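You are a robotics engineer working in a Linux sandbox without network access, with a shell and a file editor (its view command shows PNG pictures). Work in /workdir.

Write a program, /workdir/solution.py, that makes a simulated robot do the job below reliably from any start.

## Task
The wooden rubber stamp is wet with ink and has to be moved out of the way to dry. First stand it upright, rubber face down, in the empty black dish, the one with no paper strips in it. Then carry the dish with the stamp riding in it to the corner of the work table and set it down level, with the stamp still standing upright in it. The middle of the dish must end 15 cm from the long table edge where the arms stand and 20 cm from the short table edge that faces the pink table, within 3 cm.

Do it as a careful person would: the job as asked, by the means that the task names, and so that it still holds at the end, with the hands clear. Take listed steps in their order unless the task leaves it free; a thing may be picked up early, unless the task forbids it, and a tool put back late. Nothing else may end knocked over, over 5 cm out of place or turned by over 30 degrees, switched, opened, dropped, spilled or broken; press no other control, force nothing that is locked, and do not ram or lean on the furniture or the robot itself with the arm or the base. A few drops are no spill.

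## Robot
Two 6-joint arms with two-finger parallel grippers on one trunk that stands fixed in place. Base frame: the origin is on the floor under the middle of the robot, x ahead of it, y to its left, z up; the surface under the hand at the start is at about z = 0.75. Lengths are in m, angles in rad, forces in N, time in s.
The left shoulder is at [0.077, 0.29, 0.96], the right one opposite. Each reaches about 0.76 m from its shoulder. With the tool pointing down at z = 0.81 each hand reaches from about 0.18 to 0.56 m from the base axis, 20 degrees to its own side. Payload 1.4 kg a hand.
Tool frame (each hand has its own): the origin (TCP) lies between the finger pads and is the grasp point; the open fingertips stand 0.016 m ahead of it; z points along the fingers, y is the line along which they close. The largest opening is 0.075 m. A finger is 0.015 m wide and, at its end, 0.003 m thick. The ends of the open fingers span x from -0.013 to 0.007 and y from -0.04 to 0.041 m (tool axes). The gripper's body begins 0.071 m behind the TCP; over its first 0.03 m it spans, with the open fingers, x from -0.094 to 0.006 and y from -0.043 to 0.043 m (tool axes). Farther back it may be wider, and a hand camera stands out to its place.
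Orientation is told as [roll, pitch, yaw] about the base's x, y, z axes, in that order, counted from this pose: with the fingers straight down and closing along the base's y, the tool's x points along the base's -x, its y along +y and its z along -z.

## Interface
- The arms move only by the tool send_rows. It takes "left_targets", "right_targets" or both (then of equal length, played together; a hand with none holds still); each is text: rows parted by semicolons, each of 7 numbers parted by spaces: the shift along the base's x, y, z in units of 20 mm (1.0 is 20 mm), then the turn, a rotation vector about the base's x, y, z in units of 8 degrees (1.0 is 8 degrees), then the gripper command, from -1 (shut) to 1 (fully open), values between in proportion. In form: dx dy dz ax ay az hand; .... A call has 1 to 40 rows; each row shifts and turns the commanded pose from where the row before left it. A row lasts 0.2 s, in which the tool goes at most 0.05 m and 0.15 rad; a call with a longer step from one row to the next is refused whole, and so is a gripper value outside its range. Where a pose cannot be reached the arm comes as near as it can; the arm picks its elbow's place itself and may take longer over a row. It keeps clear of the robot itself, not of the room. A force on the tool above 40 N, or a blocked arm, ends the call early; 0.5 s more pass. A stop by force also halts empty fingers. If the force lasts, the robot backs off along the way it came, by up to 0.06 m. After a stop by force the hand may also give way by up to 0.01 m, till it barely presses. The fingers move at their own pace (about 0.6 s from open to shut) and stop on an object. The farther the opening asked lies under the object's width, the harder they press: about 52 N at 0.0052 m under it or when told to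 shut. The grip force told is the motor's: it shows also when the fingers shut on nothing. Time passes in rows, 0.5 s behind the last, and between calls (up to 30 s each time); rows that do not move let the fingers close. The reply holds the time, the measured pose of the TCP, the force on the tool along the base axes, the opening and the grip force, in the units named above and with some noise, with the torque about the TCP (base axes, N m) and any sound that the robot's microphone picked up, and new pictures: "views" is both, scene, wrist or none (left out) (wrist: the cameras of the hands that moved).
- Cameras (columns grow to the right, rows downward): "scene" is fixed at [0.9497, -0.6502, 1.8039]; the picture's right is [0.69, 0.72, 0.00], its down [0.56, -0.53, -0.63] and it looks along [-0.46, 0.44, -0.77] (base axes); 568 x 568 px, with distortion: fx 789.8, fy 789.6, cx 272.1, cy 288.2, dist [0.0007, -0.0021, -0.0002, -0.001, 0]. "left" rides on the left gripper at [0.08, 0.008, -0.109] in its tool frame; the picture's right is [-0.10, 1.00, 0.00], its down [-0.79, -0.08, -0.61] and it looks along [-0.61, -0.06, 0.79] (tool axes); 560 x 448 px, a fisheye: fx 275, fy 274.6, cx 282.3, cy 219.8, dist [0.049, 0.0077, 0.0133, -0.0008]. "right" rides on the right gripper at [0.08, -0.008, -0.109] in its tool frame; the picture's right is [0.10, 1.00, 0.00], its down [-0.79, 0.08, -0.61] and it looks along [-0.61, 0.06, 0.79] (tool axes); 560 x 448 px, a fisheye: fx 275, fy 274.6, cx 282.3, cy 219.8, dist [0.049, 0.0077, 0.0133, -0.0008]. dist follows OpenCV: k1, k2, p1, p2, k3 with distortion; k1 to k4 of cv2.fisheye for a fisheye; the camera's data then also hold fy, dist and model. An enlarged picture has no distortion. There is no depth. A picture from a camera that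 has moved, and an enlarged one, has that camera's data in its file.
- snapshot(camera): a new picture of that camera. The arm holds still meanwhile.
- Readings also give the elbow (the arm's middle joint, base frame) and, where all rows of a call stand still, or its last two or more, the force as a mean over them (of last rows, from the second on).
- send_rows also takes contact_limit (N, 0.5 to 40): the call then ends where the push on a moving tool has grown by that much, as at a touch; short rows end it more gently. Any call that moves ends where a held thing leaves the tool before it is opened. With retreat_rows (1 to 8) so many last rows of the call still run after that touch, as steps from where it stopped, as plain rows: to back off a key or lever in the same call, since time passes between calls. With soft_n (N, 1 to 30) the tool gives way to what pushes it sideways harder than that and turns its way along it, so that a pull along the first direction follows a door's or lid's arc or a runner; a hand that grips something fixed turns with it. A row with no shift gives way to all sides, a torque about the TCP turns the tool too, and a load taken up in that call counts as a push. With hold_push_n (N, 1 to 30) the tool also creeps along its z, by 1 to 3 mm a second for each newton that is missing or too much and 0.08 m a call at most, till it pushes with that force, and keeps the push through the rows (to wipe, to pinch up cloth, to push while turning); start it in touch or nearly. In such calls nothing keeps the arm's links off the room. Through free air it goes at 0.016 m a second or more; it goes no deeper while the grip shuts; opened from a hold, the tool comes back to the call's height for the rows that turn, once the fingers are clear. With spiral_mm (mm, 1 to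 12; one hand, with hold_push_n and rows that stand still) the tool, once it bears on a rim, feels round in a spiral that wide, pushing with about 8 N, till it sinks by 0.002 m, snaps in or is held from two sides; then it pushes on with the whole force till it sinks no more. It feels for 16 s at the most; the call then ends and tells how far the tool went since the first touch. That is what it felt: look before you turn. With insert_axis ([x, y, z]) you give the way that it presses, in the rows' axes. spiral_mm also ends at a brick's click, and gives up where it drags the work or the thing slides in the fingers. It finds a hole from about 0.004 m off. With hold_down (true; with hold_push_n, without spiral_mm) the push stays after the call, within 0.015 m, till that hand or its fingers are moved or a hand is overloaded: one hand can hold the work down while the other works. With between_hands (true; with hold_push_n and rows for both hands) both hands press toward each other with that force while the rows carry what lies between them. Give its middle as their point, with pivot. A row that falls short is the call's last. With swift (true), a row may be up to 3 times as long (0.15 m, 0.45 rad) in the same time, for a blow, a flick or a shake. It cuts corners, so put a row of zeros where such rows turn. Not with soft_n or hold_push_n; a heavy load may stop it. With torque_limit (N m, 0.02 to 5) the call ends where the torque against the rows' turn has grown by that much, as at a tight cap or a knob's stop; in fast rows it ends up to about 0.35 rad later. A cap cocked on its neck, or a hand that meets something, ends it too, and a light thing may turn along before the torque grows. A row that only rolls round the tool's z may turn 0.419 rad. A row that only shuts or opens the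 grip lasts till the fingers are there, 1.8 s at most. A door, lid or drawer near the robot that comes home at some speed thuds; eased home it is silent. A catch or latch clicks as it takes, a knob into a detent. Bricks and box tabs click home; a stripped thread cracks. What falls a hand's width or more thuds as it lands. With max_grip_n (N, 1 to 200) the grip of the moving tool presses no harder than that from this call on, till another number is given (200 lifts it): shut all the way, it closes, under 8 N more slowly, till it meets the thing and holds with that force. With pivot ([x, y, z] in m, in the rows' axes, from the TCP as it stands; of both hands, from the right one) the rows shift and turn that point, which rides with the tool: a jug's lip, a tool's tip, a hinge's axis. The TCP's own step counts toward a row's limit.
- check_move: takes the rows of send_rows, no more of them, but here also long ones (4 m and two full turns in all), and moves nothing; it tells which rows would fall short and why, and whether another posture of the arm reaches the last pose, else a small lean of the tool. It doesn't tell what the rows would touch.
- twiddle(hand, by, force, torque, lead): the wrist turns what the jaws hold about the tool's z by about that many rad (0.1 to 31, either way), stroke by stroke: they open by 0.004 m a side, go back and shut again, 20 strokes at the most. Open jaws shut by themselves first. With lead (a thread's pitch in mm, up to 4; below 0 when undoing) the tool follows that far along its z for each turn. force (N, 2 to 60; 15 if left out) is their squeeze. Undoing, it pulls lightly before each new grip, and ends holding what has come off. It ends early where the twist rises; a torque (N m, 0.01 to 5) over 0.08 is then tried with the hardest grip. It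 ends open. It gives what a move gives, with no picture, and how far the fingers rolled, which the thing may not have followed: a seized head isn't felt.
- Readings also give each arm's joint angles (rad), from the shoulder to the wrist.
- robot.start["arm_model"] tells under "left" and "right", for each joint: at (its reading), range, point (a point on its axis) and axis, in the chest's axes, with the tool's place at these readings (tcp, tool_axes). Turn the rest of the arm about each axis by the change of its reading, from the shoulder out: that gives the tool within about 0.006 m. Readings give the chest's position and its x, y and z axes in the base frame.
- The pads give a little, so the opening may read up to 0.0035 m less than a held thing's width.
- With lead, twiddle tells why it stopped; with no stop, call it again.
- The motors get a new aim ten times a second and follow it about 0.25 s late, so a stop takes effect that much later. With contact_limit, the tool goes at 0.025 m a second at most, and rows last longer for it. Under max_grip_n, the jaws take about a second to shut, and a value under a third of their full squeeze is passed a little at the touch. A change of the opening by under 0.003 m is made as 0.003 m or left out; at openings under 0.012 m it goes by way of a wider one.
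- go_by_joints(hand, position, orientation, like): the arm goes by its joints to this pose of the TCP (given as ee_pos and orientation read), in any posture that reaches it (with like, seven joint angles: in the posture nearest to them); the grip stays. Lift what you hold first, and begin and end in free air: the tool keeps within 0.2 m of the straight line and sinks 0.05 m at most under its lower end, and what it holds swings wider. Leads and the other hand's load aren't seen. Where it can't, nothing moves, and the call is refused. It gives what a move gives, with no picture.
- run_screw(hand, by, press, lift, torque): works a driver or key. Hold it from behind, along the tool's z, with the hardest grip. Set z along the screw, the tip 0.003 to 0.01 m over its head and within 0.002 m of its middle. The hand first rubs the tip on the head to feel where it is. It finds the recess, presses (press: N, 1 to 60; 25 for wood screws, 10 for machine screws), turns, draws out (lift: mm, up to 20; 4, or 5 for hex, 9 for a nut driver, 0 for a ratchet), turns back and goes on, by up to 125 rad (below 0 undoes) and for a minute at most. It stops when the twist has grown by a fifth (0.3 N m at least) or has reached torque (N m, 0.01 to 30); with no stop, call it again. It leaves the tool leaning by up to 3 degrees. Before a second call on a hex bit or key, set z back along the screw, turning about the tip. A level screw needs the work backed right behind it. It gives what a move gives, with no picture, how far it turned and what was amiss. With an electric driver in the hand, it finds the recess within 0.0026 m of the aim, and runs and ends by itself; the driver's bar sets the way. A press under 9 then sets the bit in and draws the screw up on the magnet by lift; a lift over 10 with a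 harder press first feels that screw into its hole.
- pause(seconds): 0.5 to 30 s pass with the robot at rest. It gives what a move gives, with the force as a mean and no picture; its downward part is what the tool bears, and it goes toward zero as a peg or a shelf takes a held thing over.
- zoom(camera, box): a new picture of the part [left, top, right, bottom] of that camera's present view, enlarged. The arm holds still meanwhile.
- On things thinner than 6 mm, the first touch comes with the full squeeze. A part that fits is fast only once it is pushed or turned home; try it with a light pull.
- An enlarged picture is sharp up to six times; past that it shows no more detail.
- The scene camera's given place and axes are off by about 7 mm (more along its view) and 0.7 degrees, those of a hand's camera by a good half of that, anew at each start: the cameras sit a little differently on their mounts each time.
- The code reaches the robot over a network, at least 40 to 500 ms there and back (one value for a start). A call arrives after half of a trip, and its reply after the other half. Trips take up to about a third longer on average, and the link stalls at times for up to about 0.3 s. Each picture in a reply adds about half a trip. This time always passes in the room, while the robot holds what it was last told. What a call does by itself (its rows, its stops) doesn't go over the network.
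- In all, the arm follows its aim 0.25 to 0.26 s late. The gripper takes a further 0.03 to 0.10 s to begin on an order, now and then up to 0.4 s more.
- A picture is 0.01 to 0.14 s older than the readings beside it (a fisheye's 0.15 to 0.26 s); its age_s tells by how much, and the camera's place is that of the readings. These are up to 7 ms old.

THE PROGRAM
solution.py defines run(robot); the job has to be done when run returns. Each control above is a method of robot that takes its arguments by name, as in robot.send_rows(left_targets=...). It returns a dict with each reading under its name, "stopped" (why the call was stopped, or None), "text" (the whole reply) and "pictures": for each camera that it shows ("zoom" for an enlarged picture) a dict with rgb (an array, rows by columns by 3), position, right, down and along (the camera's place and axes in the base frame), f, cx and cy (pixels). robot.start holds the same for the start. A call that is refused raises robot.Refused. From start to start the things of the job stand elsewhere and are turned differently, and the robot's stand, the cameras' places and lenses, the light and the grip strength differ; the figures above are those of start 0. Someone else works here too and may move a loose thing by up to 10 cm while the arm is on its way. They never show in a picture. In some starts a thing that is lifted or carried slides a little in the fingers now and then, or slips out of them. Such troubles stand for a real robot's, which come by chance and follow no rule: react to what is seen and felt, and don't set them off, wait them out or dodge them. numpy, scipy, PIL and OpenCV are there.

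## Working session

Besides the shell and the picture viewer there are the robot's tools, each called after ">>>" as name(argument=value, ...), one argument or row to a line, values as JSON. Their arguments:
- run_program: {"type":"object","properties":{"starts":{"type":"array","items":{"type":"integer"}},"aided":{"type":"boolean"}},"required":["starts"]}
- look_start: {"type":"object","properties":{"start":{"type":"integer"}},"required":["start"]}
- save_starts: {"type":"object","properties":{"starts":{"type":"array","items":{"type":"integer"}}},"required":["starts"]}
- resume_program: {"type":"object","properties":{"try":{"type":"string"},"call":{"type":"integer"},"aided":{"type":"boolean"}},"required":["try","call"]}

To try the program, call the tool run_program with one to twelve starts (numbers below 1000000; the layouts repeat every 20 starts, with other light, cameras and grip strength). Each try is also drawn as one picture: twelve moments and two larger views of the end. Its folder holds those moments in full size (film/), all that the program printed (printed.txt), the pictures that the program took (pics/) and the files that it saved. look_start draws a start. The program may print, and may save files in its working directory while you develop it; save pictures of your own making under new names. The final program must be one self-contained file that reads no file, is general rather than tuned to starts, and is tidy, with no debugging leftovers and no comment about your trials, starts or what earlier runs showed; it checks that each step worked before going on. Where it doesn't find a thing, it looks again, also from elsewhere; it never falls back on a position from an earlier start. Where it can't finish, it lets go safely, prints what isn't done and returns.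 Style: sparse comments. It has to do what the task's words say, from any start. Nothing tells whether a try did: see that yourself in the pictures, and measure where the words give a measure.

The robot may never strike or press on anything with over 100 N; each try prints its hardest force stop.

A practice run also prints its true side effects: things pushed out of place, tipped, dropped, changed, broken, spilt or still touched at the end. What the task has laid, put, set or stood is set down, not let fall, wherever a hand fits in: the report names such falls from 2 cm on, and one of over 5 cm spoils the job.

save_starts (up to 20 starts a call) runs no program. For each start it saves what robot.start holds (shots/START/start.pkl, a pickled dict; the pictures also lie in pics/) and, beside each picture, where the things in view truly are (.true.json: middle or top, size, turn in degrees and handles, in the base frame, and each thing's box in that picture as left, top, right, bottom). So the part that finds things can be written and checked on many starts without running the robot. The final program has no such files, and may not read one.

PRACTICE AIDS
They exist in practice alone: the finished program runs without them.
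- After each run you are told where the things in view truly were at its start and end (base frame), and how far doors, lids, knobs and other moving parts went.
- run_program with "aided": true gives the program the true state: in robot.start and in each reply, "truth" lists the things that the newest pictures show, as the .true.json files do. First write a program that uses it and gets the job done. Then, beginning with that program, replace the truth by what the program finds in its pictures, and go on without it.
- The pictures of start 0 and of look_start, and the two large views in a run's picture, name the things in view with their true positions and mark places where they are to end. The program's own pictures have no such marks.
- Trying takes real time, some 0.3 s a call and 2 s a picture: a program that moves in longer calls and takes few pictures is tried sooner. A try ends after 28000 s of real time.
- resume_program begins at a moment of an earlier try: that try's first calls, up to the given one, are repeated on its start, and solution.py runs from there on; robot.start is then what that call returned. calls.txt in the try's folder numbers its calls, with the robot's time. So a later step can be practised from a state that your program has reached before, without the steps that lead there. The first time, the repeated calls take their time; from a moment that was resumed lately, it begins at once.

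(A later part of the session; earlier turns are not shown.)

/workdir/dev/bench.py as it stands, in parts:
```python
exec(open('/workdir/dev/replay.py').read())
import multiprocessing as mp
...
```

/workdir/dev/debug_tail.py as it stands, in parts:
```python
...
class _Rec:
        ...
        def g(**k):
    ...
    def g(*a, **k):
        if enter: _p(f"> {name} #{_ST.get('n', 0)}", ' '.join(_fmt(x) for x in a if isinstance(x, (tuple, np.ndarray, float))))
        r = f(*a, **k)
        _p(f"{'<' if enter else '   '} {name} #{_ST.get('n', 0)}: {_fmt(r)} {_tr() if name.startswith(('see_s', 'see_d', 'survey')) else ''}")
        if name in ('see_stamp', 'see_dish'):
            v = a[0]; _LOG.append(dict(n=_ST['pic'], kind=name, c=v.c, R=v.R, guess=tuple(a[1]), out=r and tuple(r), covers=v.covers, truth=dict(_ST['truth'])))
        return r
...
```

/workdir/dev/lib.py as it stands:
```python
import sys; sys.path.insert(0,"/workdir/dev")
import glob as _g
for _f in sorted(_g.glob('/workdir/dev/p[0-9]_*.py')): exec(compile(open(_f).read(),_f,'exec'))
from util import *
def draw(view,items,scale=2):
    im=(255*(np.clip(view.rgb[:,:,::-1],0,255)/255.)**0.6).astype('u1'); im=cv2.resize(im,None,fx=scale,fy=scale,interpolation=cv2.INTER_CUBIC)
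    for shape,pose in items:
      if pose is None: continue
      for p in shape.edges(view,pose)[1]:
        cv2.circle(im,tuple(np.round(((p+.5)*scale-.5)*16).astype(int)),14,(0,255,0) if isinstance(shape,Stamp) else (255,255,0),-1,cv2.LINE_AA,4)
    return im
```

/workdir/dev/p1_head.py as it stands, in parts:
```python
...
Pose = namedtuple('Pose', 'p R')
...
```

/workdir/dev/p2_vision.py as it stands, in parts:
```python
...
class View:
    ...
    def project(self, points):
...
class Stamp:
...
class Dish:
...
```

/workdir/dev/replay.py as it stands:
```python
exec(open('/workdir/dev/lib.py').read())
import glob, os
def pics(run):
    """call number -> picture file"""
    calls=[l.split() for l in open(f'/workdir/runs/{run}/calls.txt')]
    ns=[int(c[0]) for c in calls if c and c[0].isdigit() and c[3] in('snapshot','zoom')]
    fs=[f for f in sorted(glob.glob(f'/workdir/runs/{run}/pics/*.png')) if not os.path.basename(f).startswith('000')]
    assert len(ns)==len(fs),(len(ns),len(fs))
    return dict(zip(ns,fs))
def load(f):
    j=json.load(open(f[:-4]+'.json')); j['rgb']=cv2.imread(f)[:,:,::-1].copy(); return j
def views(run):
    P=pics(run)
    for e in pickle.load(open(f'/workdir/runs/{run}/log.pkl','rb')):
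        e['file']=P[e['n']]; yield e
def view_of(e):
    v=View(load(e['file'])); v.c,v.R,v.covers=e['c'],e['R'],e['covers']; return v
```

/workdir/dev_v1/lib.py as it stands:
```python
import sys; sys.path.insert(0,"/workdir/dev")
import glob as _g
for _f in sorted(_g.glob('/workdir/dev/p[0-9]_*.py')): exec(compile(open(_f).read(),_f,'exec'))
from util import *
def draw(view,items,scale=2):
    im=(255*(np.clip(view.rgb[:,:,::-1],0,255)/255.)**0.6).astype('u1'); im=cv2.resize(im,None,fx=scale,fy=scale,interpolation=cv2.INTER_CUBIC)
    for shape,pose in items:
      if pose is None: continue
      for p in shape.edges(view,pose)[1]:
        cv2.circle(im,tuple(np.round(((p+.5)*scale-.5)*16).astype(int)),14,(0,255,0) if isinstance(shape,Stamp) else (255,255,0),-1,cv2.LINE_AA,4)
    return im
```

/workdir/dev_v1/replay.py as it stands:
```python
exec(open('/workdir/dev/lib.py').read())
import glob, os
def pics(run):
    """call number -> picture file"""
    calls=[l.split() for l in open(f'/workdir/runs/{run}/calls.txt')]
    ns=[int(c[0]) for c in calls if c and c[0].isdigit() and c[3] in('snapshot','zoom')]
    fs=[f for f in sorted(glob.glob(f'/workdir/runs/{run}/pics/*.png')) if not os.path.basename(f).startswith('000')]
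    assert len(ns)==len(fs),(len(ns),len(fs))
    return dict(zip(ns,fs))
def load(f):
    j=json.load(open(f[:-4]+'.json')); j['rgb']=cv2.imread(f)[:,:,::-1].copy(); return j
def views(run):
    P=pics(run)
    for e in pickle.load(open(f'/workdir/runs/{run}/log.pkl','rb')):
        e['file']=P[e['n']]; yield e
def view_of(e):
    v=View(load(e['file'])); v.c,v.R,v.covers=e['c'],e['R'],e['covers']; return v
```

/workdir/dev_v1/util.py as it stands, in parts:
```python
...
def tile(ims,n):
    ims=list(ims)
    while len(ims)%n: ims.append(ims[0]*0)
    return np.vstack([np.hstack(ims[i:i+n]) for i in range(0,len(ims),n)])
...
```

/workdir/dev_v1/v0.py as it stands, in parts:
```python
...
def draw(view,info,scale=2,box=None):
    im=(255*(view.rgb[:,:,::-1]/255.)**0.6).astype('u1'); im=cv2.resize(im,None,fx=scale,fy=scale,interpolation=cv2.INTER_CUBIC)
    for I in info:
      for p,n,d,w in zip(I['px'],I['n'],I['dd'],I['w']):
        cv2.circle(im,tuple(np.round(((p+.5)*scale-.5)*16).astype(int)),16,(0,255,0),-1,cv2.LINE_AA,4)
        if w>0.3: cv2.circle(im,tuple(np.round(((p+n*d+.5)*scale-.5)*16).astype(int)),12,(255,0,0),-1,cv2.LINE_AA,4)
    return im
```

>>> run_program(
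  starts=[40,41,42,45,47,48],
  aided=true,
)

```text
start 40: the program ran to its end; ended at 257 s after 158 calls; force stops 0; side effects: none; picture: runs/012_start40/film.png
truly, at the start (base frame, m): rubber stamp middle [0.394, 0.181, 0.789], turned -153.0 degrees; empty dish middle [0.481, -0.045, 0.765], turned -94.0 degrees; work table corner by the pink table top [0.43, -0.25, 0.75], turned -90.0 degrees; metal sheet middle [0.729, 0.012, 0.751], turned -93.0 degrees
truly, at the end (base frame, m): rubber stamp middle [0.45, -0.251, 0.794], turned 174.0 degrees; empty dish middle [0.452, -0.256, 0.765], turned -117.0 degrees; work table corner by the pink table top [0.43, -0.25, 0.75], turned -90.0 degrees
truly, parts that move: spray button slides from 0 (shut) to 4 (open) mm: -0 at the start, -0 to -0 on the way, -0 at the end
#24 PREPARED rim stamp=[0.454, 0.06, 0.765]y-163t90 dish=[0.481, -0.045, 0.765]y-94t0
#158 Done: the stamp stands in the dish, and the dish at the corner.

start 41: the program ran to its end; ended at 326 s after 235 calls; force stops 0; side effects: none; picture: runs/012_start41/film.png
truly, at the start (base frame, m): rubber stamp middle [0.523, 0.149, 0.789], turned -69.0 degrees; empty dish middle [0.529, -0.001, 0.765], turned 174.0 degrees; work table corner by the pink table top [0.53, -0.2, 0.75], turned -90.0 degrees
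truly, at the end (base frame, m): rubber stamp middle [0.545, -0.203, 0.794], turned -5.0 degrees; empty dish middle [0.545, -0.196, 0.765], turned 140.0 degrees; work table corner by the pink table top [0.53, -0.2, 0.75], turned -90.0 degrees
truly, parts that move: spray button slides from 0 (shut) to 4 (open) mm: -0 at the start, -0 to -0 on the way, -0 at the end
#16 PREPARED table stamp=[0.474, 0.13, 0.765]y-69t90 dish=[0.529, -0.001, 0.765]y174t0
#40 Looking again: the knob is not between the fingers.
#76 Looking again: the hand does not get round the knob.
#96 Looking again: the stamp is not where it was.
#235 Done: the stamp stands in the dish, and the dish at the corner.

start 42: the program ran to its end; ended at 247 s after 175 calls; force stops 0; side effects: none; picture: runs/012_start42/film.png
truly, at the start (base frame, m): rubber stamp middle [0.487, 0.137, 0.789], turned 169.0 degrees; empty dish middle [0.376, 0.053, 0.765], turned -97.0 degrees; work table corner by the pink table top [0.43, -0.2, 0.75], turned -90.0 degrees
truly, at the end (base frame, m): rubber stamp middle [0.446, -0.201, 0.794], turned 173.0 degrees; empty dish middle [0.447, -0.203, 0.765], turned -142.0 degrees; work table corner by the pink table top [0.43, -0.2, 0.75], turned -90.0 degrees
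truly, parts that move: spray button slides from 0 (shut) to 4 (open) mm: -0 at the start, -0 to -0 on the way, -0 at the end
#50 PREPARED dish stamp=[0.399, 0.021, 0.784]y-144t63 dish=[0.376, 0.053, 0.765]y-97t0
#79 Looking again: the stamp is not where it was.
#175 Done: the stamp stands in the dish, and the dish at the corner.

start 45: the program ran to its end; ended at 191 s after 100 calls; force stops 0; side effects: stamp tipped; picture: runs/012_start45/film.png
truly, at the start (base frame, m): rubber stamp middle [0.371, 0.182, 0.789], turned -59.0 degrees; empty dish middle [0.495, 0.046, 0.765], turned -7.0 degrees; work table corner by the pink table top [0.43, -0.25, 0.75], turned -90.0 degrees; metal sheet middle [0.729, 0.012, 0.751], turned -93.0 degrees
truly, at the end (base frame, m): rubber stamp middle [0.526, 0.015, 0.787], turned -33.0 degrees; empty dish middle [0.495, 0.046, 0.765], turned -7.0 degrees; work table corner by the pink table top [0.43, -0.25, 0.75], turned -90.0 degrees
#28 PREPARED rim stamp=[0.526, 0.015, 0.787]y-33t88 dish=[0.495, 0.046, 0.765]y-7t0
#35 Looking again: the stamp does not stand in the dish.
#43 Looking again: the stamp does not stand in the dish.
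#52 Looking again: no hand can take the stamp.
#59 Looking again: the stamp does not stand in the dish.
#67 Looking again: the stamp does not stand in the dish.
#76 Looking again: no hand can take the stamp.
#83 Looking again: the stamp does not stand in the dish.
#91 Looking again: the stamp does not stand in the dish.
#100 Not done: the stamp is not seen to stand in the dish.
#100 Not done: the dish with the stamp is not seen at the corner.

start 47: the program ran to its end; ended at 464 s after 315 calls; force stops 0; side effects: none; picture: runs/012_start47/film.png
truly, at the start (base frame, m): rubber stamp middle [0.525, 0.187, 0.789], turned -2.0 degrees; empty dish middle [0.41, 0.073, 0.765], turned 172.0 degrees; work table corner by the pink table top [0.48, -0.15, 0.75], turned -90.0 degrees
truly, at the end (base frame, m): rubber stamp middle [0.499, -0.138, 0.794], turned -147.0 degrees; empty dish middle [0.5, -0.141, 0.765], turned 152.0 degrees; work table corner by the pink table top [0.48, -0.15, 0.75], turned -90.0 degrees
truly, parts that move: spray button slides from 0 (shut) to 4 (open) mm: -0 at the start, -0 to -0 on the way, -0 at the end
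#56 PREPARED dish stamp=[0.431, 0.041, 0.784]y34t64 dish=[0.41, 0.073, 0.765]y172t0
#87 Looking again: the hand does not get round the knob.
#100 Looking again: the stamp is not where it was.
#109 Looking again: no hand can take the stamp.
#119 Looking again: the stamp is not where it was.
#135 Looking again: the stamp is not where it was.
#155 Looking again: the stamp has moved in the fingers.
#315 Done: the stamp stands in the dish, and the dish at the corner.

start 48: the program ran to its end; ended at 361 s after 205 calls; force stops 0; side effects: stamp tipped; picture: runs/012_start48/film.png
truly, at the start (base frame, m): rubber stamp middle [0.429, 0.18, 0.789], turned 22.0 degrees; empty dish middle [0.367, 0.027, 0.765], turned 119.0 degrees; work table corner by the pink table top [0.43, -0.2, 0.75], turned -90.0 degrees
truly, at the end (base frame, m): rubber stamp middle [0.452, 0.107, 0.765], turned 17.0 degrees; empty dish middle [0.367, 0.027, 0.765], turned 119.0 degrees; work table corner by the pink table top [0.43, -0.2, 0.75], turned -90.0 degrees
#18 PREPARED table stamp=[0.449, 0.131, 0.765]y22t90 dish=[0.367, 0.027, 0.765]y119t0
#36 Looking again: the right hand does not get where it should.
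#57 Looking again: the right hand does not get where it should.
#73 Looking again: the stamp is not where it was.
#92 Looking again: the stamp is not where it was.
#120 Looking again: the stamp is not where it was.
#148 Looking again: the stamp is not where it was.
#171 Looking again: the left arm stopped in row 2 (left hand): the held thing left the tool; the commanded pose is now the measured one.
#196 Looking again: the stamp is not where it was.
#205 Not done: the stamp is not seen to stand in the dish.
#205 Not done: the dish with the stamp is not seen at the corner.
```

```bash
cd /workdir; sed -n '/PREPARED/,$p' runs/012_start41/debug.txt | grep -v skew | sed 's/ dish=.*//; s/ F\[/ [/' | head -64 | cut -c1-170
```

```text
!! #16 PREPARED table stamp=[0.474, 0.13, 0.765]y-69t90
    find_stamp #19: [[515.3 138.8 765.3] y-69 t[ 20.7 -53.4] q0.95] 
    survey_from_afar #19: ([[533.2  -5.1 750. ] y0 t[0. 0.]], [[515.1 138.9 765.1] y-69 t[ 20.7 -53.4]], [ 552. -202.  750.]) stamp=[0.474, 0.13, 0.765]y-69t90
    plan_carry #19: (Grip(0.09 right y47 p25 s-1), [ 552. -202.  750.], 0.2618) 
> move_stamp_aside #19 [[533.2  -5.1 750. ] y0 t[0. 0.]] [[515.1 138.9 765.1] y-69 t[ 20.7 -53.4]] Grip(4.68 right y21 p45 s0) [515.1 138.9 765.1]
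> take_stamp #19 [[515.1 138.9 765.1] y-69 t[ 20.7 -53.4]] Grip(4.68 right y21 p45 s0)
      #20 35.9 r d[ 148.4  540.1 -115.4] a[  1.7 -37.3  35.7] -> [430.  101.7 856.9] [-1.2, -3.1, 1.4] w0.0751  
      #21 37.2 r d[0. 0. 0.] a[0. 0. 0.] -> [430.  101.7 856.9] [-1.9, -2.2, 0.9] w0.0751  
    see_stamp #22: [[510.8 147.  766.8] y-72 t[ 18.2 -54.3] q0.89] stamp=[0.474, 0.13, 0.765]y-69t90
      #23 39.4 r d[0. 0. 0.] a[0. 0. 0.] -> [430.4 102.2 857.4] [-1.8, -3.8, -0.6] w0.05  
      #24 41.4 r d[ 14.4  22.7 -47.3] a[-0.4  0.2 -2.5] -> [445.  126.2 811.2] [-2.4, -4.3, 1.1] w0.05  
    see_stamp #25: [[507.6 145.1 768.2] y-72 t[ 17.5 -54.6] q0.83] stamp=[0.474, 0.13, 0.765]y-69t90
      #26 43.4 r d[ -3.7  -2.3 -40.2] a[ 0.2  0.  -1.3] -> [443.4 126.  775.1] [-0.2, -0.7, 2.1] w0.05  
      #27 44.3 r d[-2.1 -2.1 -4.1] a[-0.4  0.2 -0.3] -> [442.  124.5 771.3] [-0.4, -1.0, 2.1] w0.05  
    see_stamp #28: [[501.9 141.6 766. ] y-64 t[ 25.2 -51.3] q0.57] stamp=[0.474, 0.13, 0.765]y-69t90
      #29 45.7 r d[ -2.6 -13.6   1. ] a[-0.2  0.2  8.5] -> [442.8 118.7 769.3] [2.9, 4.3, -1.2] w0.05  
      #30 46.6 r d[-3.4 -7.8  3. ] a[-1.2  1.3  0.9] -> [438.8 110.1 769.9] [2.5, 4.6, -2.6] w0.05  
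      #31 47.6 r d[0.6 0.8 2.4] a[ 0.3 -0.  -0.2] -> [437.8 108.4 769.9] [2.2, 4.5, -1.9] w0.05  
      #32 48.6 r d[1.6 2.5 2.4] a[ 0.7 -0.5 -0.2] -> [437.8 108.1 769.9] [2.7, 4.1, -1.0] w0.05  
      #33 49.5 r d[1.6 2.8 2.4] a[ 0.5 -0.4 -0.2] -> [437.  108.1 770.3] [0.5, 0.5, -1.8] w0.05  
    see_stamp #34: [[484.5 135.5 767.2] y-64 t[ 25.2 -51.3] q0.55] stamp=[0.474, 0.13, 0.765]y-69t90
      #35 50.9 r d[-14.9  -3.3   3.7] a[ 0.6 -0.5  0. ] -> [423.2 101.5 771.3] [3.6, 3.7, -1.7] w0.05  
      #36 51.8 r d[-1.1  3.3  2.7] a[ 0.6 -0.6 -0.1] -> [420.2 105.3 772.8] [2.2, 1.6, -2.2] w0.05  
      #37 52.8 r d[ 1.9 -0.5  1.2] a[ 0.1 -0.3 -0. ] -> [420.9 104.7 773.3] [1.4, 0.8, -1.5] w0.05  
    see_stamp #38: [[488.2 125.4 767. ] y-74 t[ 15.9 -54.9] q0.63] stamp=[0.474, 0.13, 0.765]y-69t90
      #39 56.0 r d[0. 0. 0.] a[0. 0. 0.] -> [421.1 104.7 773.5] [1.7, 0.9, -1.9] w0.0  
!! #40 Looking again: the knob is not between the fingers.
      #41 57.6 r d[0. 0. 0.] a[0. 0. 0.] -> [421.  104.9 773.6] [0.5, 0.4, -2.8] w0.0181  
      #42 60.6 r d[  0.    0.  106.4] a[0. 0. 0.] -> [422.  105.4 877.9] [0.1, 0.3, -3.6] w0.0181  
      #43 65.1 r d[-140.4 -541.3   92.1] a[ -3.5  37.  -40.4] -> [ 282.3 -431.3  979.2] [-2.8, 3.2, -2.7] w0.0181  
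    find_stamp #46: [[515.9 138.5 766. ] y-69 t[ 20.8 -53.4] q0.95] 
    survey_from_afar #46: ([[533.2  -5.1 750. ] y0 t[0. 0.]], [[515.1 138.9 765.1] y-69 t[ 20.8 -53.4]], [ 551.9 -202.   750. ]) stamp=[0.474, 0.13, 0.765]y-69t90
    plan_carry #46: (Grip(0.09 right y47 p25 s-1), [ 551.9 -202.   750. ], 0.2618) 
> move_stamp_aside #46 [[533.2  -5.1 750. ] y0 t[0. 0.]] [[515.1 138.9 765.1] y-69 t[ 20.8 -53.4]] Grip(4.99 right y21 p45 s0) [515.1 138.9 765.1]
> take_stamp #46 [[515.1 138.9 765.1] y-69 t[ 20.8 -53.4]] Grip(4.99 right y21 p45 s0)
      #47 72.8 r d[ 145.5  536.2 -125.3] a[  1.5 -35.8  36.1] -> [428.   99.7 858.3] [-2.9, -3.9, 0.3] w0.0181  
      #48 75.0 r d[0. 0. 0.] a[0. 0. 0.] -> [428.8  99.3 858.5] [1.0, 0.6, -0.3] w0.0751  
    see_stamp #49: [[510.4 145.6 767.7] y-71 t[ 18.2 -54.3] q0.87] stamp=[0.474, 0.13, 0.765]y-69t90
      #50 77.8 r d[0. 0. 0.] a[0. 0. 0.] -> [428.7  99.5 858.5] [0.0, 0.0, -0.6] w0.0511  
      #51 79.7 r d[ 15.7  23.9 -47.5] a[-0.1 -0.4 -2.4] -> [442.9 123.  811.4] [-2.2, -3.9, 0.9] w0.0511  
    see_stamp #52: [[513.  148.2 767.1] y-72 t[ 17.7 -54.4] q0.83] stamp=[0.474, 0.13, 0.765]y-69t90
      #53 81.7 r d[  3.9   3.6 -45. ] a[ 0.3  0.1 -1.2] -> [448.3 129.8 769.7] [-2.5, -4.0, 2.0] w0.0511  
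      #54 82.6 r d[-1.5 -3.2 -3.3] a[-0.2  0.3  0.1] -> [449.1 130.5 769.4] [1.4, 2.3, 2.2] w0.0507  
      #55 83.6 r d[-2.3 -3.9 -3. ] a[-0.7  0.7  0.1] -> [449.3 130.  769.2] [1.7, 1.7, 2.7] w0.0507  
      #56 84.6 r d[-2.5 -3.4 -2.8] a[-0.8  0.6  0.2] -> [449.1 130.  769.2] [2.8, 2.5, 1.3] w0.0511  
      #57 85.5 r d[-2.3 -3.4 -2.8] a[-0.8  0.6  0.2] -> [449.4 129.1 769.1] [3.8, 3.2, 1.7] w0.0511  
    see_stamp #58: [[510.3 143.1 767.9] y-73 t[ 16.4 -54.8] q0.55] stamp=[0.474, 0.13, 0.765]y-69t90
      #59 86.7 r d[-5.7 -6.  -2.3] a[-0.7  0.6 -1.1] -> [447.3 128.5 768.5] [4.6, 5.9, 0.3] w0.0511  
      #60 87.6 r d[-3.6 -5.4 -1.7] a[-1.7  0.9 -0.3] -> [447.1 126.8 768.9] [3.7, 6.8, -0.9] w0.0511  
      #61 88.6 r d[-3.4 -3.7 -2.1] a[-1.4  0.4  0.2] -> [445.2 126.1 768.8] [1.9, 2.0, 1.2] w0.0511  
      #62 89.5 r d[-1.5 -3.  -2. ] a[-0.7  0.4  0.2] -> [444.9 125.7 768.7] [3.5, 4.7, 1.5] w0.0511  
      #63 90.5 r d[-1.2 -2.6 -1.9] a[-0.5  0.4  0.2] -> [444.8 124.9 768.7] [5.2, 4.7, 1.4] w0.0511  
    see_stamp #64: [[507.9 134.2 767.1] y-81 t[  8.5 -56.6] q0.45] stamp=[0.474, 0.13, 0.765]y-69t90
      #65 91.9 r d[-5.7 -1.1 -2.1] a[-0.4  0.4 -8. ] -> [437.4 118.4 768.7] [-0.8, -3.2, 3.5] w0.0511  
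      #66 92.8 r d[ 1.7  5.4 -2.1] a[ 0.1 -1.6 -0.4] -> [436.6 119.1 768.9] [-3.4, -6.7, 5.3] w0.0507  
      #67 93.8 r d[ 2.5  4.7 -2.3] a[ 1.4 -0.5  0.2] -> [436.5 119.5 768.9] [-2.7, -3.8, 7.8] w0.0507  
      #68 94.8 r d[ 2.6  4.3 -2.3] a[ 1.6 -0.2  0.4] -> [437.2 119.2 768.9] [-3.4, -4.0, 9.7] w0.0507  
      #69 95.8 r d[ 1.9  4.6 -2.3] a[ 1.6 -0.2  0. ] -> [438.6 119.  768.7] [-2.0, 1.5, 11.0] w0.0503  
    see_stamp #70: [[515.2 127.8 765. ] y-82 t[  7.5 -56.7] q0.55] stamp=[0.474, 0.13, 0.765]y-69t90
      #71 97.0 r d[ 7.6 -0.4 -3.9] a[ 1.5 -0.1 -1.1] -> [439.3 118.3 768. ] [-9.1, -5.6, 13.4] w0.0503  
      #72 97.9 r d[ 6.9  0.3 -3.2] a[ 1.4  0.  -1.1] -> [442.  124.2 766.9] [-9.9, -8.6, 14.6] w0.0503  
      #73 98.9 r d[ 4.2 -5.6 -2.1] a[-0.7 -0.5 -0.7] -> [445.3 127.3 766.6] [-10.1, -6.4, 13.8] w0.0507  
      #74 100.0 r d[ 0.9 -8.7 -1.8] a[-1.8 -0.  -0.8] -> [446.3 127.5 766.6] [-7.7, 0.7, 12.2] w0.0507  
      #75 100.9 r d[-0.1 -8.9 -1.8] a[-1.8  0.2 -0.3] -> [446.6 127.  766.4] [-6.4, 1.7, 13.6] w0.0507  
```

```bash
cd /workdir; for r in 41 48 47 42; do grep -o 'see_stamp #[0-9]*' <(sed -n '/PREPARED/,$p' runs/012_start$r/debug.txt) | head -16 | cut -d'#' -f2 | tr '\n' ' '; echo; done
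```

```text
22 25 28 34 38 49 52 58 64 70 76 89 93 96 105 108 
24 31 45 52 70 73 82 85 88 92 101 104 110 114 120 133 
61 64 70 76 82 87 95 98 100 114 117 119 127 132 135 147 
56 60 65 71 73 79 86 93 99 104 137 140 145 148 
```

```bash
cd /workdir; cat > dev/show.py <<'E'
exec(open('/workdir/dev/replay.py').read())
ims=[]
for a in sys.argv[2:]:
    r,n=a.split(':'); es=[e for e in views(r) if e['n']==int(n)]
    v=view_of(es[0]); items=[]
    for e in es:
        o=e['out'] or e['guess']; items.append((Stamp() if e['kind']=='see_stamp' else Dish(),Pose(*o[:2])))
    im=draw(v,items,2); g=es[0]['guess']
    u=v.project(g[0]+g[1][:,2]*0.04)*2; u=np.clip(u,[220,170],[1120-220,896-170]).astype(int)
    im=im[u[1]-170:u[1]+170,u[0]-220:u[0]+220].copy(); cv2.putText(im,a+(' %.2f'%es[0]['out'][2] if es[0]['out'] else ' none'),(4,14),0,0.45,(255,0,0),1); ims.append(im)
cv2.imwrite(f'/workdir/pics/{sys.argv[1]}.png',tile(ims,3))
E
python3 dev/show.py a 012_start41:25 012_start41:28 012_start41:58 012_start48:70 012_start48:73 012_start48:92 012_start47:64 012_start47:70 012_start42:65
```

```text
Traceback (most recent call last):
  File "/workdir/dev/show.py", line 4, in <module>
    r,n=a.split(':'); es=[e for e in views(r) if e['n']==int(n)]
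                                     ~~~~~^^^
  File "<string>", line 13, in views
  File "<string>", line 8, in pics
AssertionError: (68, 69)
```

View /workdir/pics/a.png

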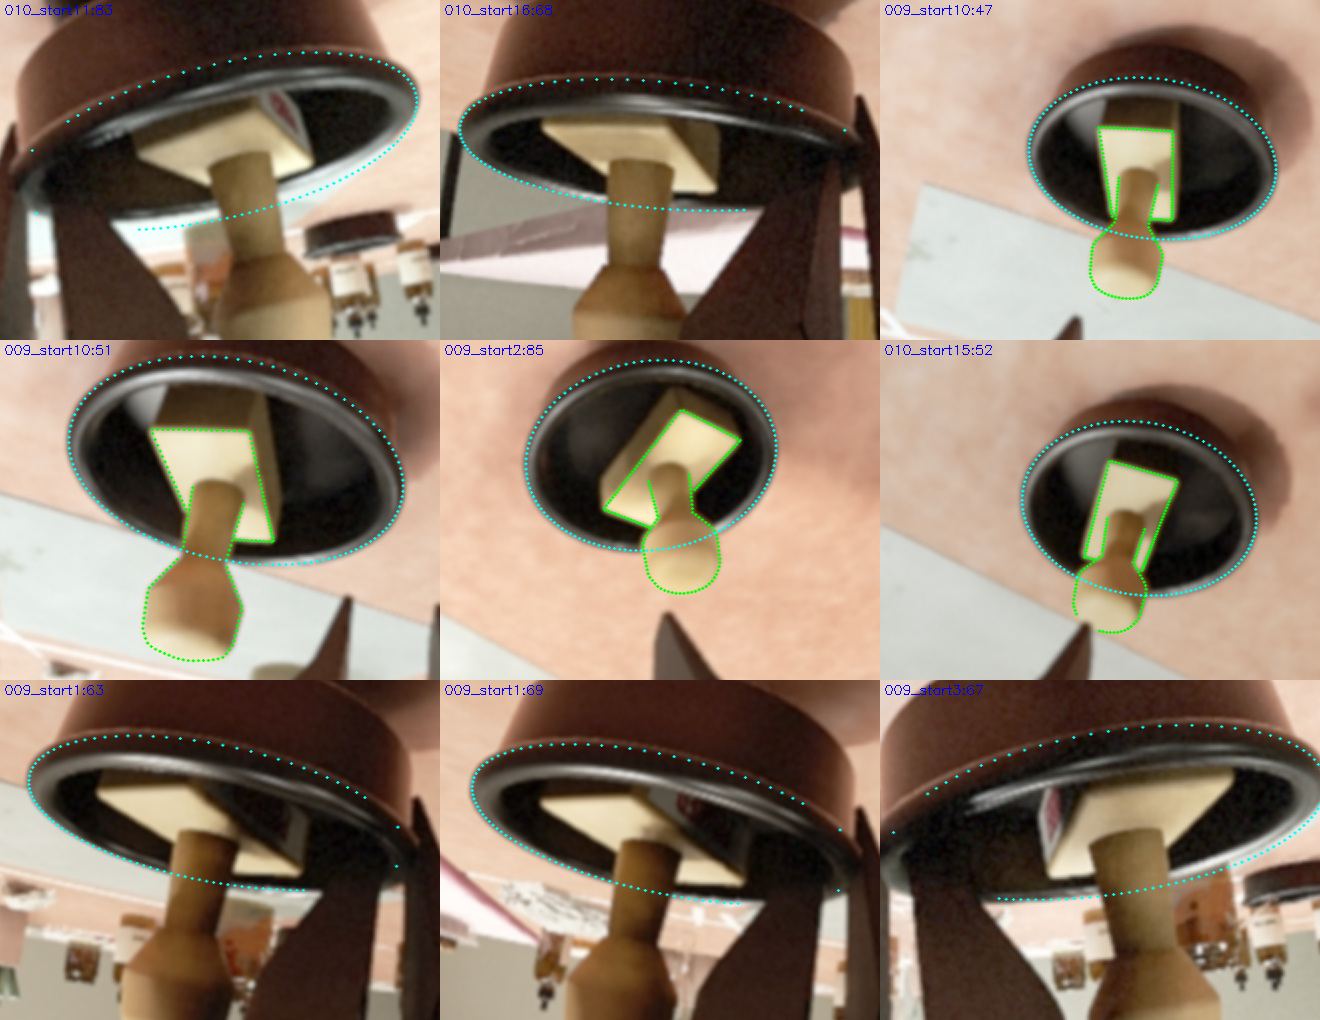

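```bash
cd /workdir; python3 - <<'E'
s=open('dev/replay.py').read()
s=s.replace("    assert len(ns)==len(fs)","""    if len(fs)==len(ns)+1:
        n=int(re.search(r'#(\\d+) PREPARED',open(f'/workdir/runs/{run}/debug.txt').read())[1]); ns=sorted(ns+[n])
    assert len(ns)==len(fs)""").replace("import glob, os","import glob, os, re")
open('dev/replay.py','w').write(s)
E
python3 dev/show.py c 012_start41:25 012_start41:28 012_start41:58 012_start48:70 012_start48:73 012_start48:92 012_start47:64 012_start47:70 012_start42:65 && echo ok
```

```text
ok
```

View /workdir/pics/c.png

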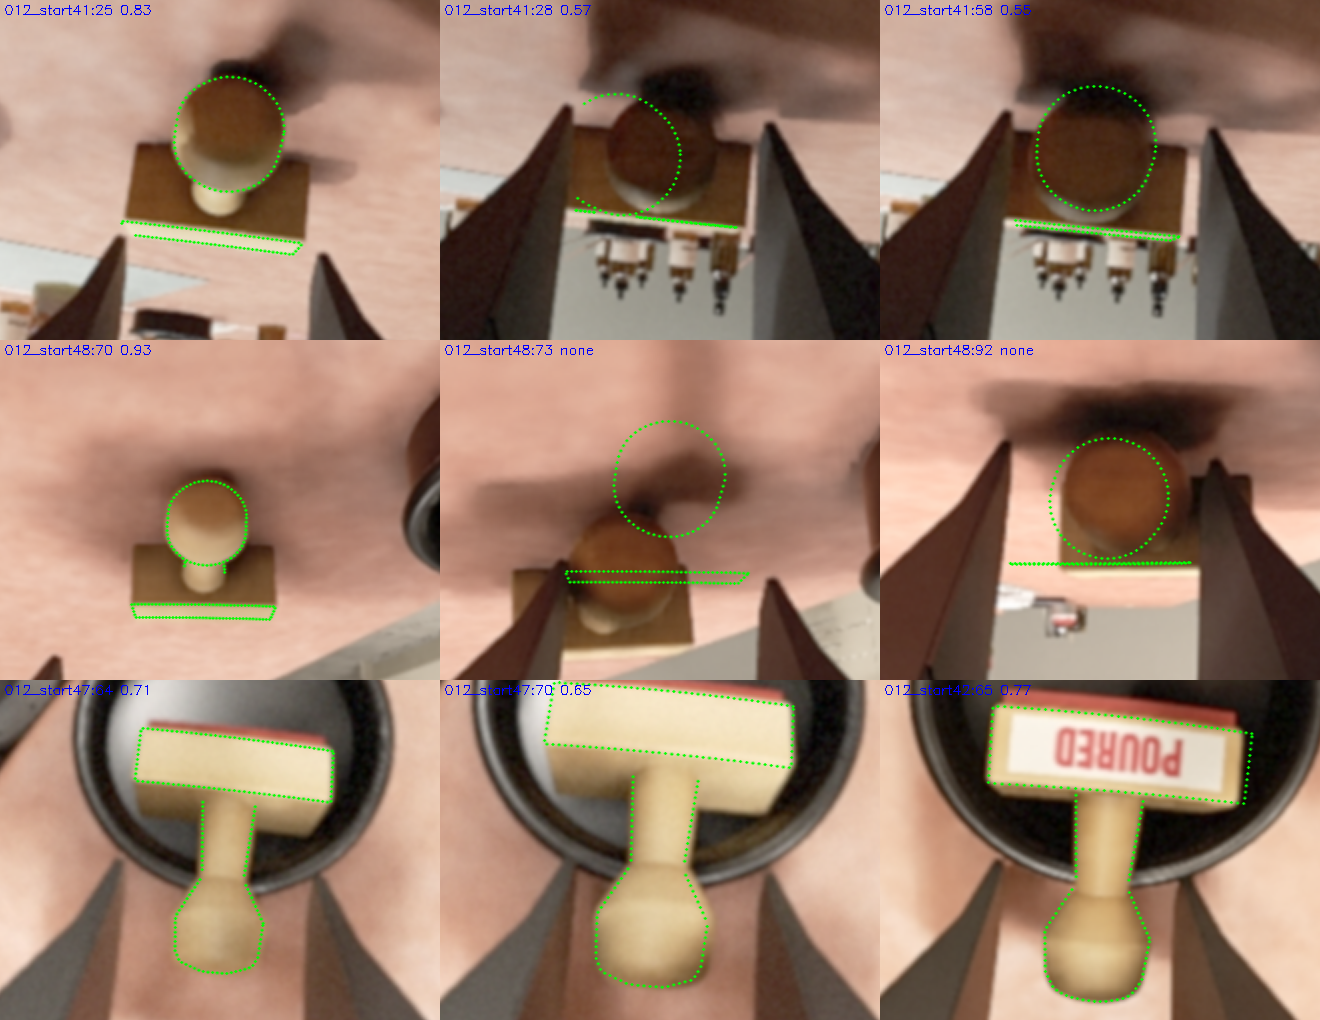

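```bash
cd /workdir; f(){ sed -n '/PREPARED/,$p' runs/012_start$1/debug.txt | grep -v 'skew\|plan_carry\|find_stamp\|move_stamp_aside' | sed 's/ dish=.*//; s/ F\[/ [/; s/^ *//' | cut -c1-150; }; f 48 | sed -n '1,20p;42,54p'; echo; f 47 | sed -n '1,20p'; echo;  f 42 | sed -n '1,32p'
```

```text
!! #18 PREPARED table stamp=[0.449, 0.131, 0.765]y22t90
survey_from_afar #21: ([[347.9  30.1 750. ] y0 t[0. 0.]], [[414.7 172.5 765.4] y22 t[53.  21.8]], [ 427.3 -200.   750. ]) stamp=[0.449, 0.131, 0.765]y
> take_stamp #21 [[414.7 172.5 765.4] y22 t[53.  21.8]] Grip(6.84 right y112 p45 s0)
#22 42.3 r d[ 168.6  521.1 -112.8] a[ 34.4 -30.5 122.9] -> [453.5  82.  863. ] [-7.9, -4.6, -0.3] w0.075  
#23 43.8 r d[0. 0. 0.] a[0. 0. 0.] -> [453.5  82.1 863. ] [-6.9, -4.1, -1.3] w0.075  
see_stamp #24: [[436.8 185.7 772.4] y23 t[52.7 22.5] q0.93] stamp=[0.449, 0.131, 0.765]y22t90
#25 46.4 r d[0. 0. 0.] a[0. 0. 0.] -> [453.6  82.9 861.7] [1.5, 0.5, 1.5] w0.0499  
#26 48.3 r d[ 10.6  38.7 -45.9] a[-0.8  0.3  0.9] -> [462.4 117.6 829.8] [-9.5, -6.5, -0.1] w0.0499  
#27 49.3 r d[  1.8   4.  -14. ] a[-1.6  1.   0.2] -> [448.4 106.2 800.7] [-2.3, -3.2, 1.0] w0.0499  
#28 50.7 r d[15.8 15.4 15.1] a[ 2.  -3.9  0.1] -> [465.1 122.8 824.4] [1.4, 1.1, -0.8] w0.0499  
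#29 51.6 r d[-0.9 -1.2 -8.6] a[-1.6  2.  -0.1] -> [466.8 124.5 832.5] [-3.8, -2.4, 0.9] w0.0499  
#30 52.5 r d[ -2.6  -2.9 -16.7] a[-2.1  2.9  0. ] -> [461.1 120.5 823.1] [-4.3, -3.5, 0.2] w0.0499  
see_stamp #31: [[440.2 196.6 773.3] y25 t[52. 24.] q0.93] stamp=[0.449, 0.132, 0.765]y22t90
#32 54.0 r d[  8.3  12.9 -48.9] a[-0.7  1.2  1.4] -> [457.5 117.7 808.1] [-5.8, -5.0, 0.0] w0.0499  
#33 54.9 r d[ 11.9  15.7 -33.9] a[ 0.4 -0.1  1.5] -> [457.7 118.2 808. ] [-6.4, -5.8, -0.4] w0.0499  
#34 55.9 r d[ 11.7  15.2 -33.8] a[0.2 0.  1.4] -> [458.6 118.8 807.5] [-7.2, -7.2, -0.1] w0.0499  
#35 57.0 r d[ 10.8  14.6 -33.3] a[0.1 0.2 1.5] -> [458.2 119.7 799.3] [-4.7, -4.3, 0.0] w0.0499  
#36 58.1 r d[ 11.2  13.7 -25.1] a[0.2 0.1 1.3] -> [459.6 121.1 798.5] [-3.0, -3.1, 0.2] w0.0499  
!! #36 Looking again: the right hand does not get where it should.
#37 59.5 r d[ 0.   0.  81.5] a[0. 0. 0.] -> [454.8 119.4 806. ] [-1.6, 0.3, -3.5] w0.0499  
#59 96.2 r d[ 0.   0.  64.7] a[0. 0. 0.] -> [459.3 119.5 827.8] [-0.2, 0.1, -1.5] w0.0499  
#60 102.9 r d[-177.6 -555.6  142.2] a[ -33.5   30.9 -124.2] -> [ 278.3 -432.   974.2] [-2.4, 1.2, -1.8] w0.0499  
survey_from_afar #63: ([[347.9  30.1 750. ] y0 t[0. 0.]], [[414.6 173.7 765.5] y20 t[53.8 19.8]], [ 427.3 -199.9  750. ]) stamp=[0.447, 0.132, 0.765]y
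#64 108.7 l d[  12.8 -261.2  -14. ] a[  0.7  -3.7 -15.8] -> [294.8 176.  958.8] [-1.7, 1.0, -1.4] w0.0744  
#65 110.2 l d[0. 0. 0.] a[0. 0. 0.] -> [294.8 176.  958.9] [-2.3, 2.2, -1.4] w0.0744  
#67 113.3 l d[-13.  259.7  11.1] a[ 0.1  2.4 15.8] -> [285.8 432.7 972.6] [-1.6, -2.2, -2.0] w0.0744  
survey_by_hand #67: ([[365.5  30.7 750. ] y0 t[0. 0.]], [[438.6 170.  759.9] y20 t[54.  19.1]], [ 445.  -188.4  750. ]) stamp=[0.447, 0.132, 0.765]y20
> take_stamp #67 [[438.6 170.  759.9] y20 t[54.  19.1]] Grip(7.86 right y110 p45 s0)
#68 125.9 r d[ 191.5  513.7 -125.4] a[ 32.4 -30.1 119.2] -> [472.6  78.2 854.4] [-12.6, -7.3, 0.0] w0.0499  
#69 127.6 r d[0. 0. 0.] a[0. 0. 0.] -> [472.8  77.9 852.6] [0.3, -0.2, 1.1] w0.075  
see_stamp #70: [[436.8 184.5 771.6] y21 t[53.4 20.8] q0.93] stamp=[0.447, 0.132, 0.765]y20t90
#71 130.1 r d[0. 0. 0.] a[0. 0. 0.] -> [472.4  77.9 853. ] [-1.6, -1.5, 0.4] w0.0499  
#72 132.3 r d[-10.4  41.7 -37.2] a[0.2 0.5 2.9] -> [464.  121.2 816.5] [-5.3, -5.6, 2.0] w0.0499  

!! #56 PREPARED dish stamp=[0.431, 0.041, 0.784]y34t64
survey_from_afar #58: ([[403.2  61.8 750. ] y0 t[0. 0.]], [[408.   59.3 768.6] y34 t[42.7 28.5]], [ 489.4 -154.1  750. ]) stamp=[0.431, 0.041, 0.784]y
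> take_stamp #58 [[408.   59.3 768.6] y34 t[42.7 28.5]] Grip(4.01 right y-56 p-25 s0)
#59 83.4 r d[143.8 472.9 -90. ] a[ 20.   27.3 -39.3] -> [427.3  34.1 882.7] [-7.2, -3.1, 0.2] w0.075  
#60 84.8 r d[0. 0. 0.] a[0. 0. 0.] -> [427.3  34.2 882.7] [-6.0, -2.9, -0.6] w0.075  
see_stamp #61: [[408.8  73.9 770.3] y33 t[45.8 31. ] q0.69] stamp=[0.431, 0.041, 0.784]y34t64
#62 87.3 r d[0. 0. 0.] a[0. 0. 0.] -> [426.8  34.3 882.8] [-9.1, -4.8, -0.2] w0.0499  
#63 89.3 r d[ 13.1  -6.4 -56.2] a[0.2 0.9 0.2] -> [437.6  30.4 826.9] [-7.1, -3.1, 1.6] w0.0499  
see_stamp #64: [[411.1  73.7 769. ] y33 t[46.2 30.6] q0.71] stamp=[0.431, 0.041, 0.784]y34t64
#65 91.4 r d[  4.2  -3.1 -42.3] a[ 0.6 -0.5 -0.2] -> [446.2  28.5 791.6] [-8.7, -4.4, 2.5] w0.0499  
#66 92.4 r d[-4.4 -1.2 -7. ] a[-0.5  0.4  0. ] -> [444.4  30.3 791.1] [5.1, 1.2, 4.7] w0.0499  
#67 93.4 r d[-2.6 -3.  -6.5] a[-2.  -0.   0.4] -> [444.5  29.2 790.1] [-0.8, -1.1, 4.8] w0.0499  
#68 94.4 r d[-2.7 -1.9 -5.5] a[-1.4 -0.1  0.4] -> [444.   28.9 789.6] [-1.7, -2.1, 5.9] w0.0499  
#69 95.4 r d[-2.2 -1.6 -5. ] a[-0.9  0.   0.4] -> [444.   29.3 789.6] [6.4, 1.1, 6.8] w0.0499  
see_stamp #70: [[410.   75.8 766. ] y33 t[46.5 29.1] q0.65] stamp=[0.431, 0.041, 0.784]y34t64
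#71 96.7 r d[-4.8 -0.1 -5.6] a[-0.9  0.2 -1. ] -> [443.7  29.1 789.3] [8.3, -0.7, 8.3] w0.0499  
#72 97.8 r d[-4.5  0.1 -5.3] a[-0.6  0.2  0. ] -> [443.   29.1 789.1] [7.2, -2.0, 9.5] w0.0499  
#73 98.8 r d[-3.8  0.1 -5.1] a[-0.8  0.7  0.2] -> [442.5  29.2 788.7] [-1.2, -5.5, 10.9] w0.0499  
#74 99.8 r d[-3.3  0.  -4.7] a[-0.   0.6  0.5] -> [442.5  29.4 788.6] [1.4, -4.8, 13.9] w0.0499  
#75 100.8 r d[-3.3 -0.2 -4.6] a[-0.2  0.6  0.3] -> [442.2  29.7 788.3] [4.3, -3.2, 13.8] w0.0499  

!! #50 PREPARED dish stamp=[0.399, 0.021, 0.784]y-144t63
survey_from_afar #53: ([[396.5  47.  750. ] y0 t[0. 0.]], [[402.4  36.6 769.2] y39 t[37.2 32.1]], [ 468.2 -191.   750. ]) stamp=[0.399, 0.021, 0.784]y
> take_stamp #53 [[402.4  36.6 769.2] y39 t[37.2 32.1]] Grip(3.10 right y-49 p-5 s0)
#54 81.8 r d[138.4 452.9 -84.2] a[  7.6  11.3 -33.3] -> [420.1  15.3 889.2] [-4.8, -4.3, -0.8] w0.075  
#55 83.2 r d[0. 0. 0.] a[0. 0. 0.] -> [420.1  15.3 889.3] [-4.9, -4.3, 0.5] w0.075  
see_stamp #56: [[374.5  54.8 775.7] y33 t[45.  30.5] q0.66] stamp=[0.399, 0.021, 0.784]y-144t63
#57 85.7 r d[0. 0. 0.] a[0. 0. 0.] -> [419.9  16.1 889.6] [-3.5, -3.6, -0.3] w0.0501  
#58 87.8 r d[-14.6  -6.8 -56.1] a[-0.3  1.  -6.7] -> [404.6   8.2 824. ] [5.4, 1.5, -0.5] w0.0501  
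#59 88.9 r d[0.7 1.1 9.5] a[ 0.8 -1.  -0.1] -> [406.3   9.7 833. ] [4.9, 2.8, -0.3] w0.0501  
see_stamp #60: [[376.3  54.9 780.2] y32 t[45.8 30.6] q0.70] stamp=[0.399, 0.021, 0.784]y-144t63
#61 90.8 r d[  1.   -1.2 -37.9] a[ 0.1 -0.2 -0.6] -> [409.4  10.2 809. ] [0.5, 0.2, 1.8] w0.0501  
#62 92.1 r d[ -2.1  -1.7 -13.9] a[-1.1  1.4  0.2] -> [405.4   7.6 796.7] [-4.2, -3.1, 2.9] w0.0498  
#63 93.2 r d[ 1.9  0.9 -1.6] a[-0.  -0.2  0.2] -> [405.6   7.8 796.7] [-4.8, -3.9, 3.9] w0.0498  
#64 94.3 r d[ 1.7  0.7 -1.6] a[ 0.1 -0.4  0.1] -> [406.4   8.2 796.5] [-6.2, -4.2, 3.7] w0.0498  
see_stamp #65: [[377.9  53.3 779.3] y33 t[45.3 31.3] q0.77] stamp=[0.399, 0.021, 0.784]y-143t63
#66 95.7 r d[ 3.2 -0.8 -2. ] a[-0.  -0.3  0.5] -> [407.2   7.7 796.6] [-5.4, -3.4, 3.7] w0.0498  
#67 96.8 r d[ 2.4 -0.3 -2.1] a[ 0.1 -0.3  0.1] -> [408.7   8.6 796.3] [-6.7, -3.8, 5.8] w0.0498  
#68 97.8 r d[ 0.9 -1.2 -1.8] a[-0.1 -0.4 -0.1] -> [410.    9.1 796. ] [-1.5, -1.4, 5.9] w0.0498  
#69 98.9 r d[-0.4 -1.7 -1.5] a[-0.2 -0.2 -0.1] -> [411.    9.  795.6] [3.9, 1.7, 7.3] w0.0498  
#70 100.2 r d[-1.4 -1.6 -1.1] a[-0.5 -0.  -0.3] -> [411.9   9.  794.8] [2.3, 0.9, 6.6] w0.0498  
see_stamp #71: [[381.   52.2 783.8] y37 t[43.5 35.4] q0.88] stamp=[0.406, 0.021, 0.785]y-139t68
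#72 101.6 r d[ 5.  -0.9 -0.7] a[-0.6  0.4  4.5] -> [416.1   8.4 794.9] [-0.8, -0.2, 5.6] w0.0498  
see_stamp #73: [[382.8  49.6 783.1] y40 t[41.5 37.8] q0.90] stamp=[0.408, 0.021, 0.786]y-136t69
#74 103.0 r d[ 5.1 -0.8 -1.6] a[-0.2  0.4  3.8] -> [424.1   7.6 790.7] [-4.3, -4.6, 4.1] w0.0498  
#75 104.1 r d[-2.9 -0.   2.6] a[-0.1  0.8  0.3] -> [424.1   7.9 790.9] [-5.2, -2.8, 3.3] w0.0501  
#76 105.1 r d[-2.9 -0.3  2.4] a[0.  0.7 0. ] -> [421.9   6.8 790.6] [-2.3, -2.2, 2.1] w0.0501  
#77 106.2 r d[-0.7  0.8  2.7] a[ 0.2  0.2 -0.1] -> [417.3   4.2 783.8] [-4.7, -2.7, -0.7] w0.0501  
#78 107.4 r d[3.9 3.4 9.5] a[ 1.3 -1.4 -0.1] -> [419.    5.2 784.1] [8.8, 3.7, -1.5] w0.0501  
see_stamp #79: None stamp=[0.378, 0.051, 0.794]y-133t0
!! #79 Looking again: the stamp is not where it was.
#80 110.6 r d[ 0.   0.  95.9] a[0. 0. 0.] -> [419.5   5.1 877.9] [0.1, 0.7, -2.0] w0.0501  
#81 114.7 r d[-138.  -441.    92.1] a[ -6.3 -12.2  31.8] -> [ 281.7 -433.   974.1] [-1.2, 2.3, -2.4] w0.0501  
```

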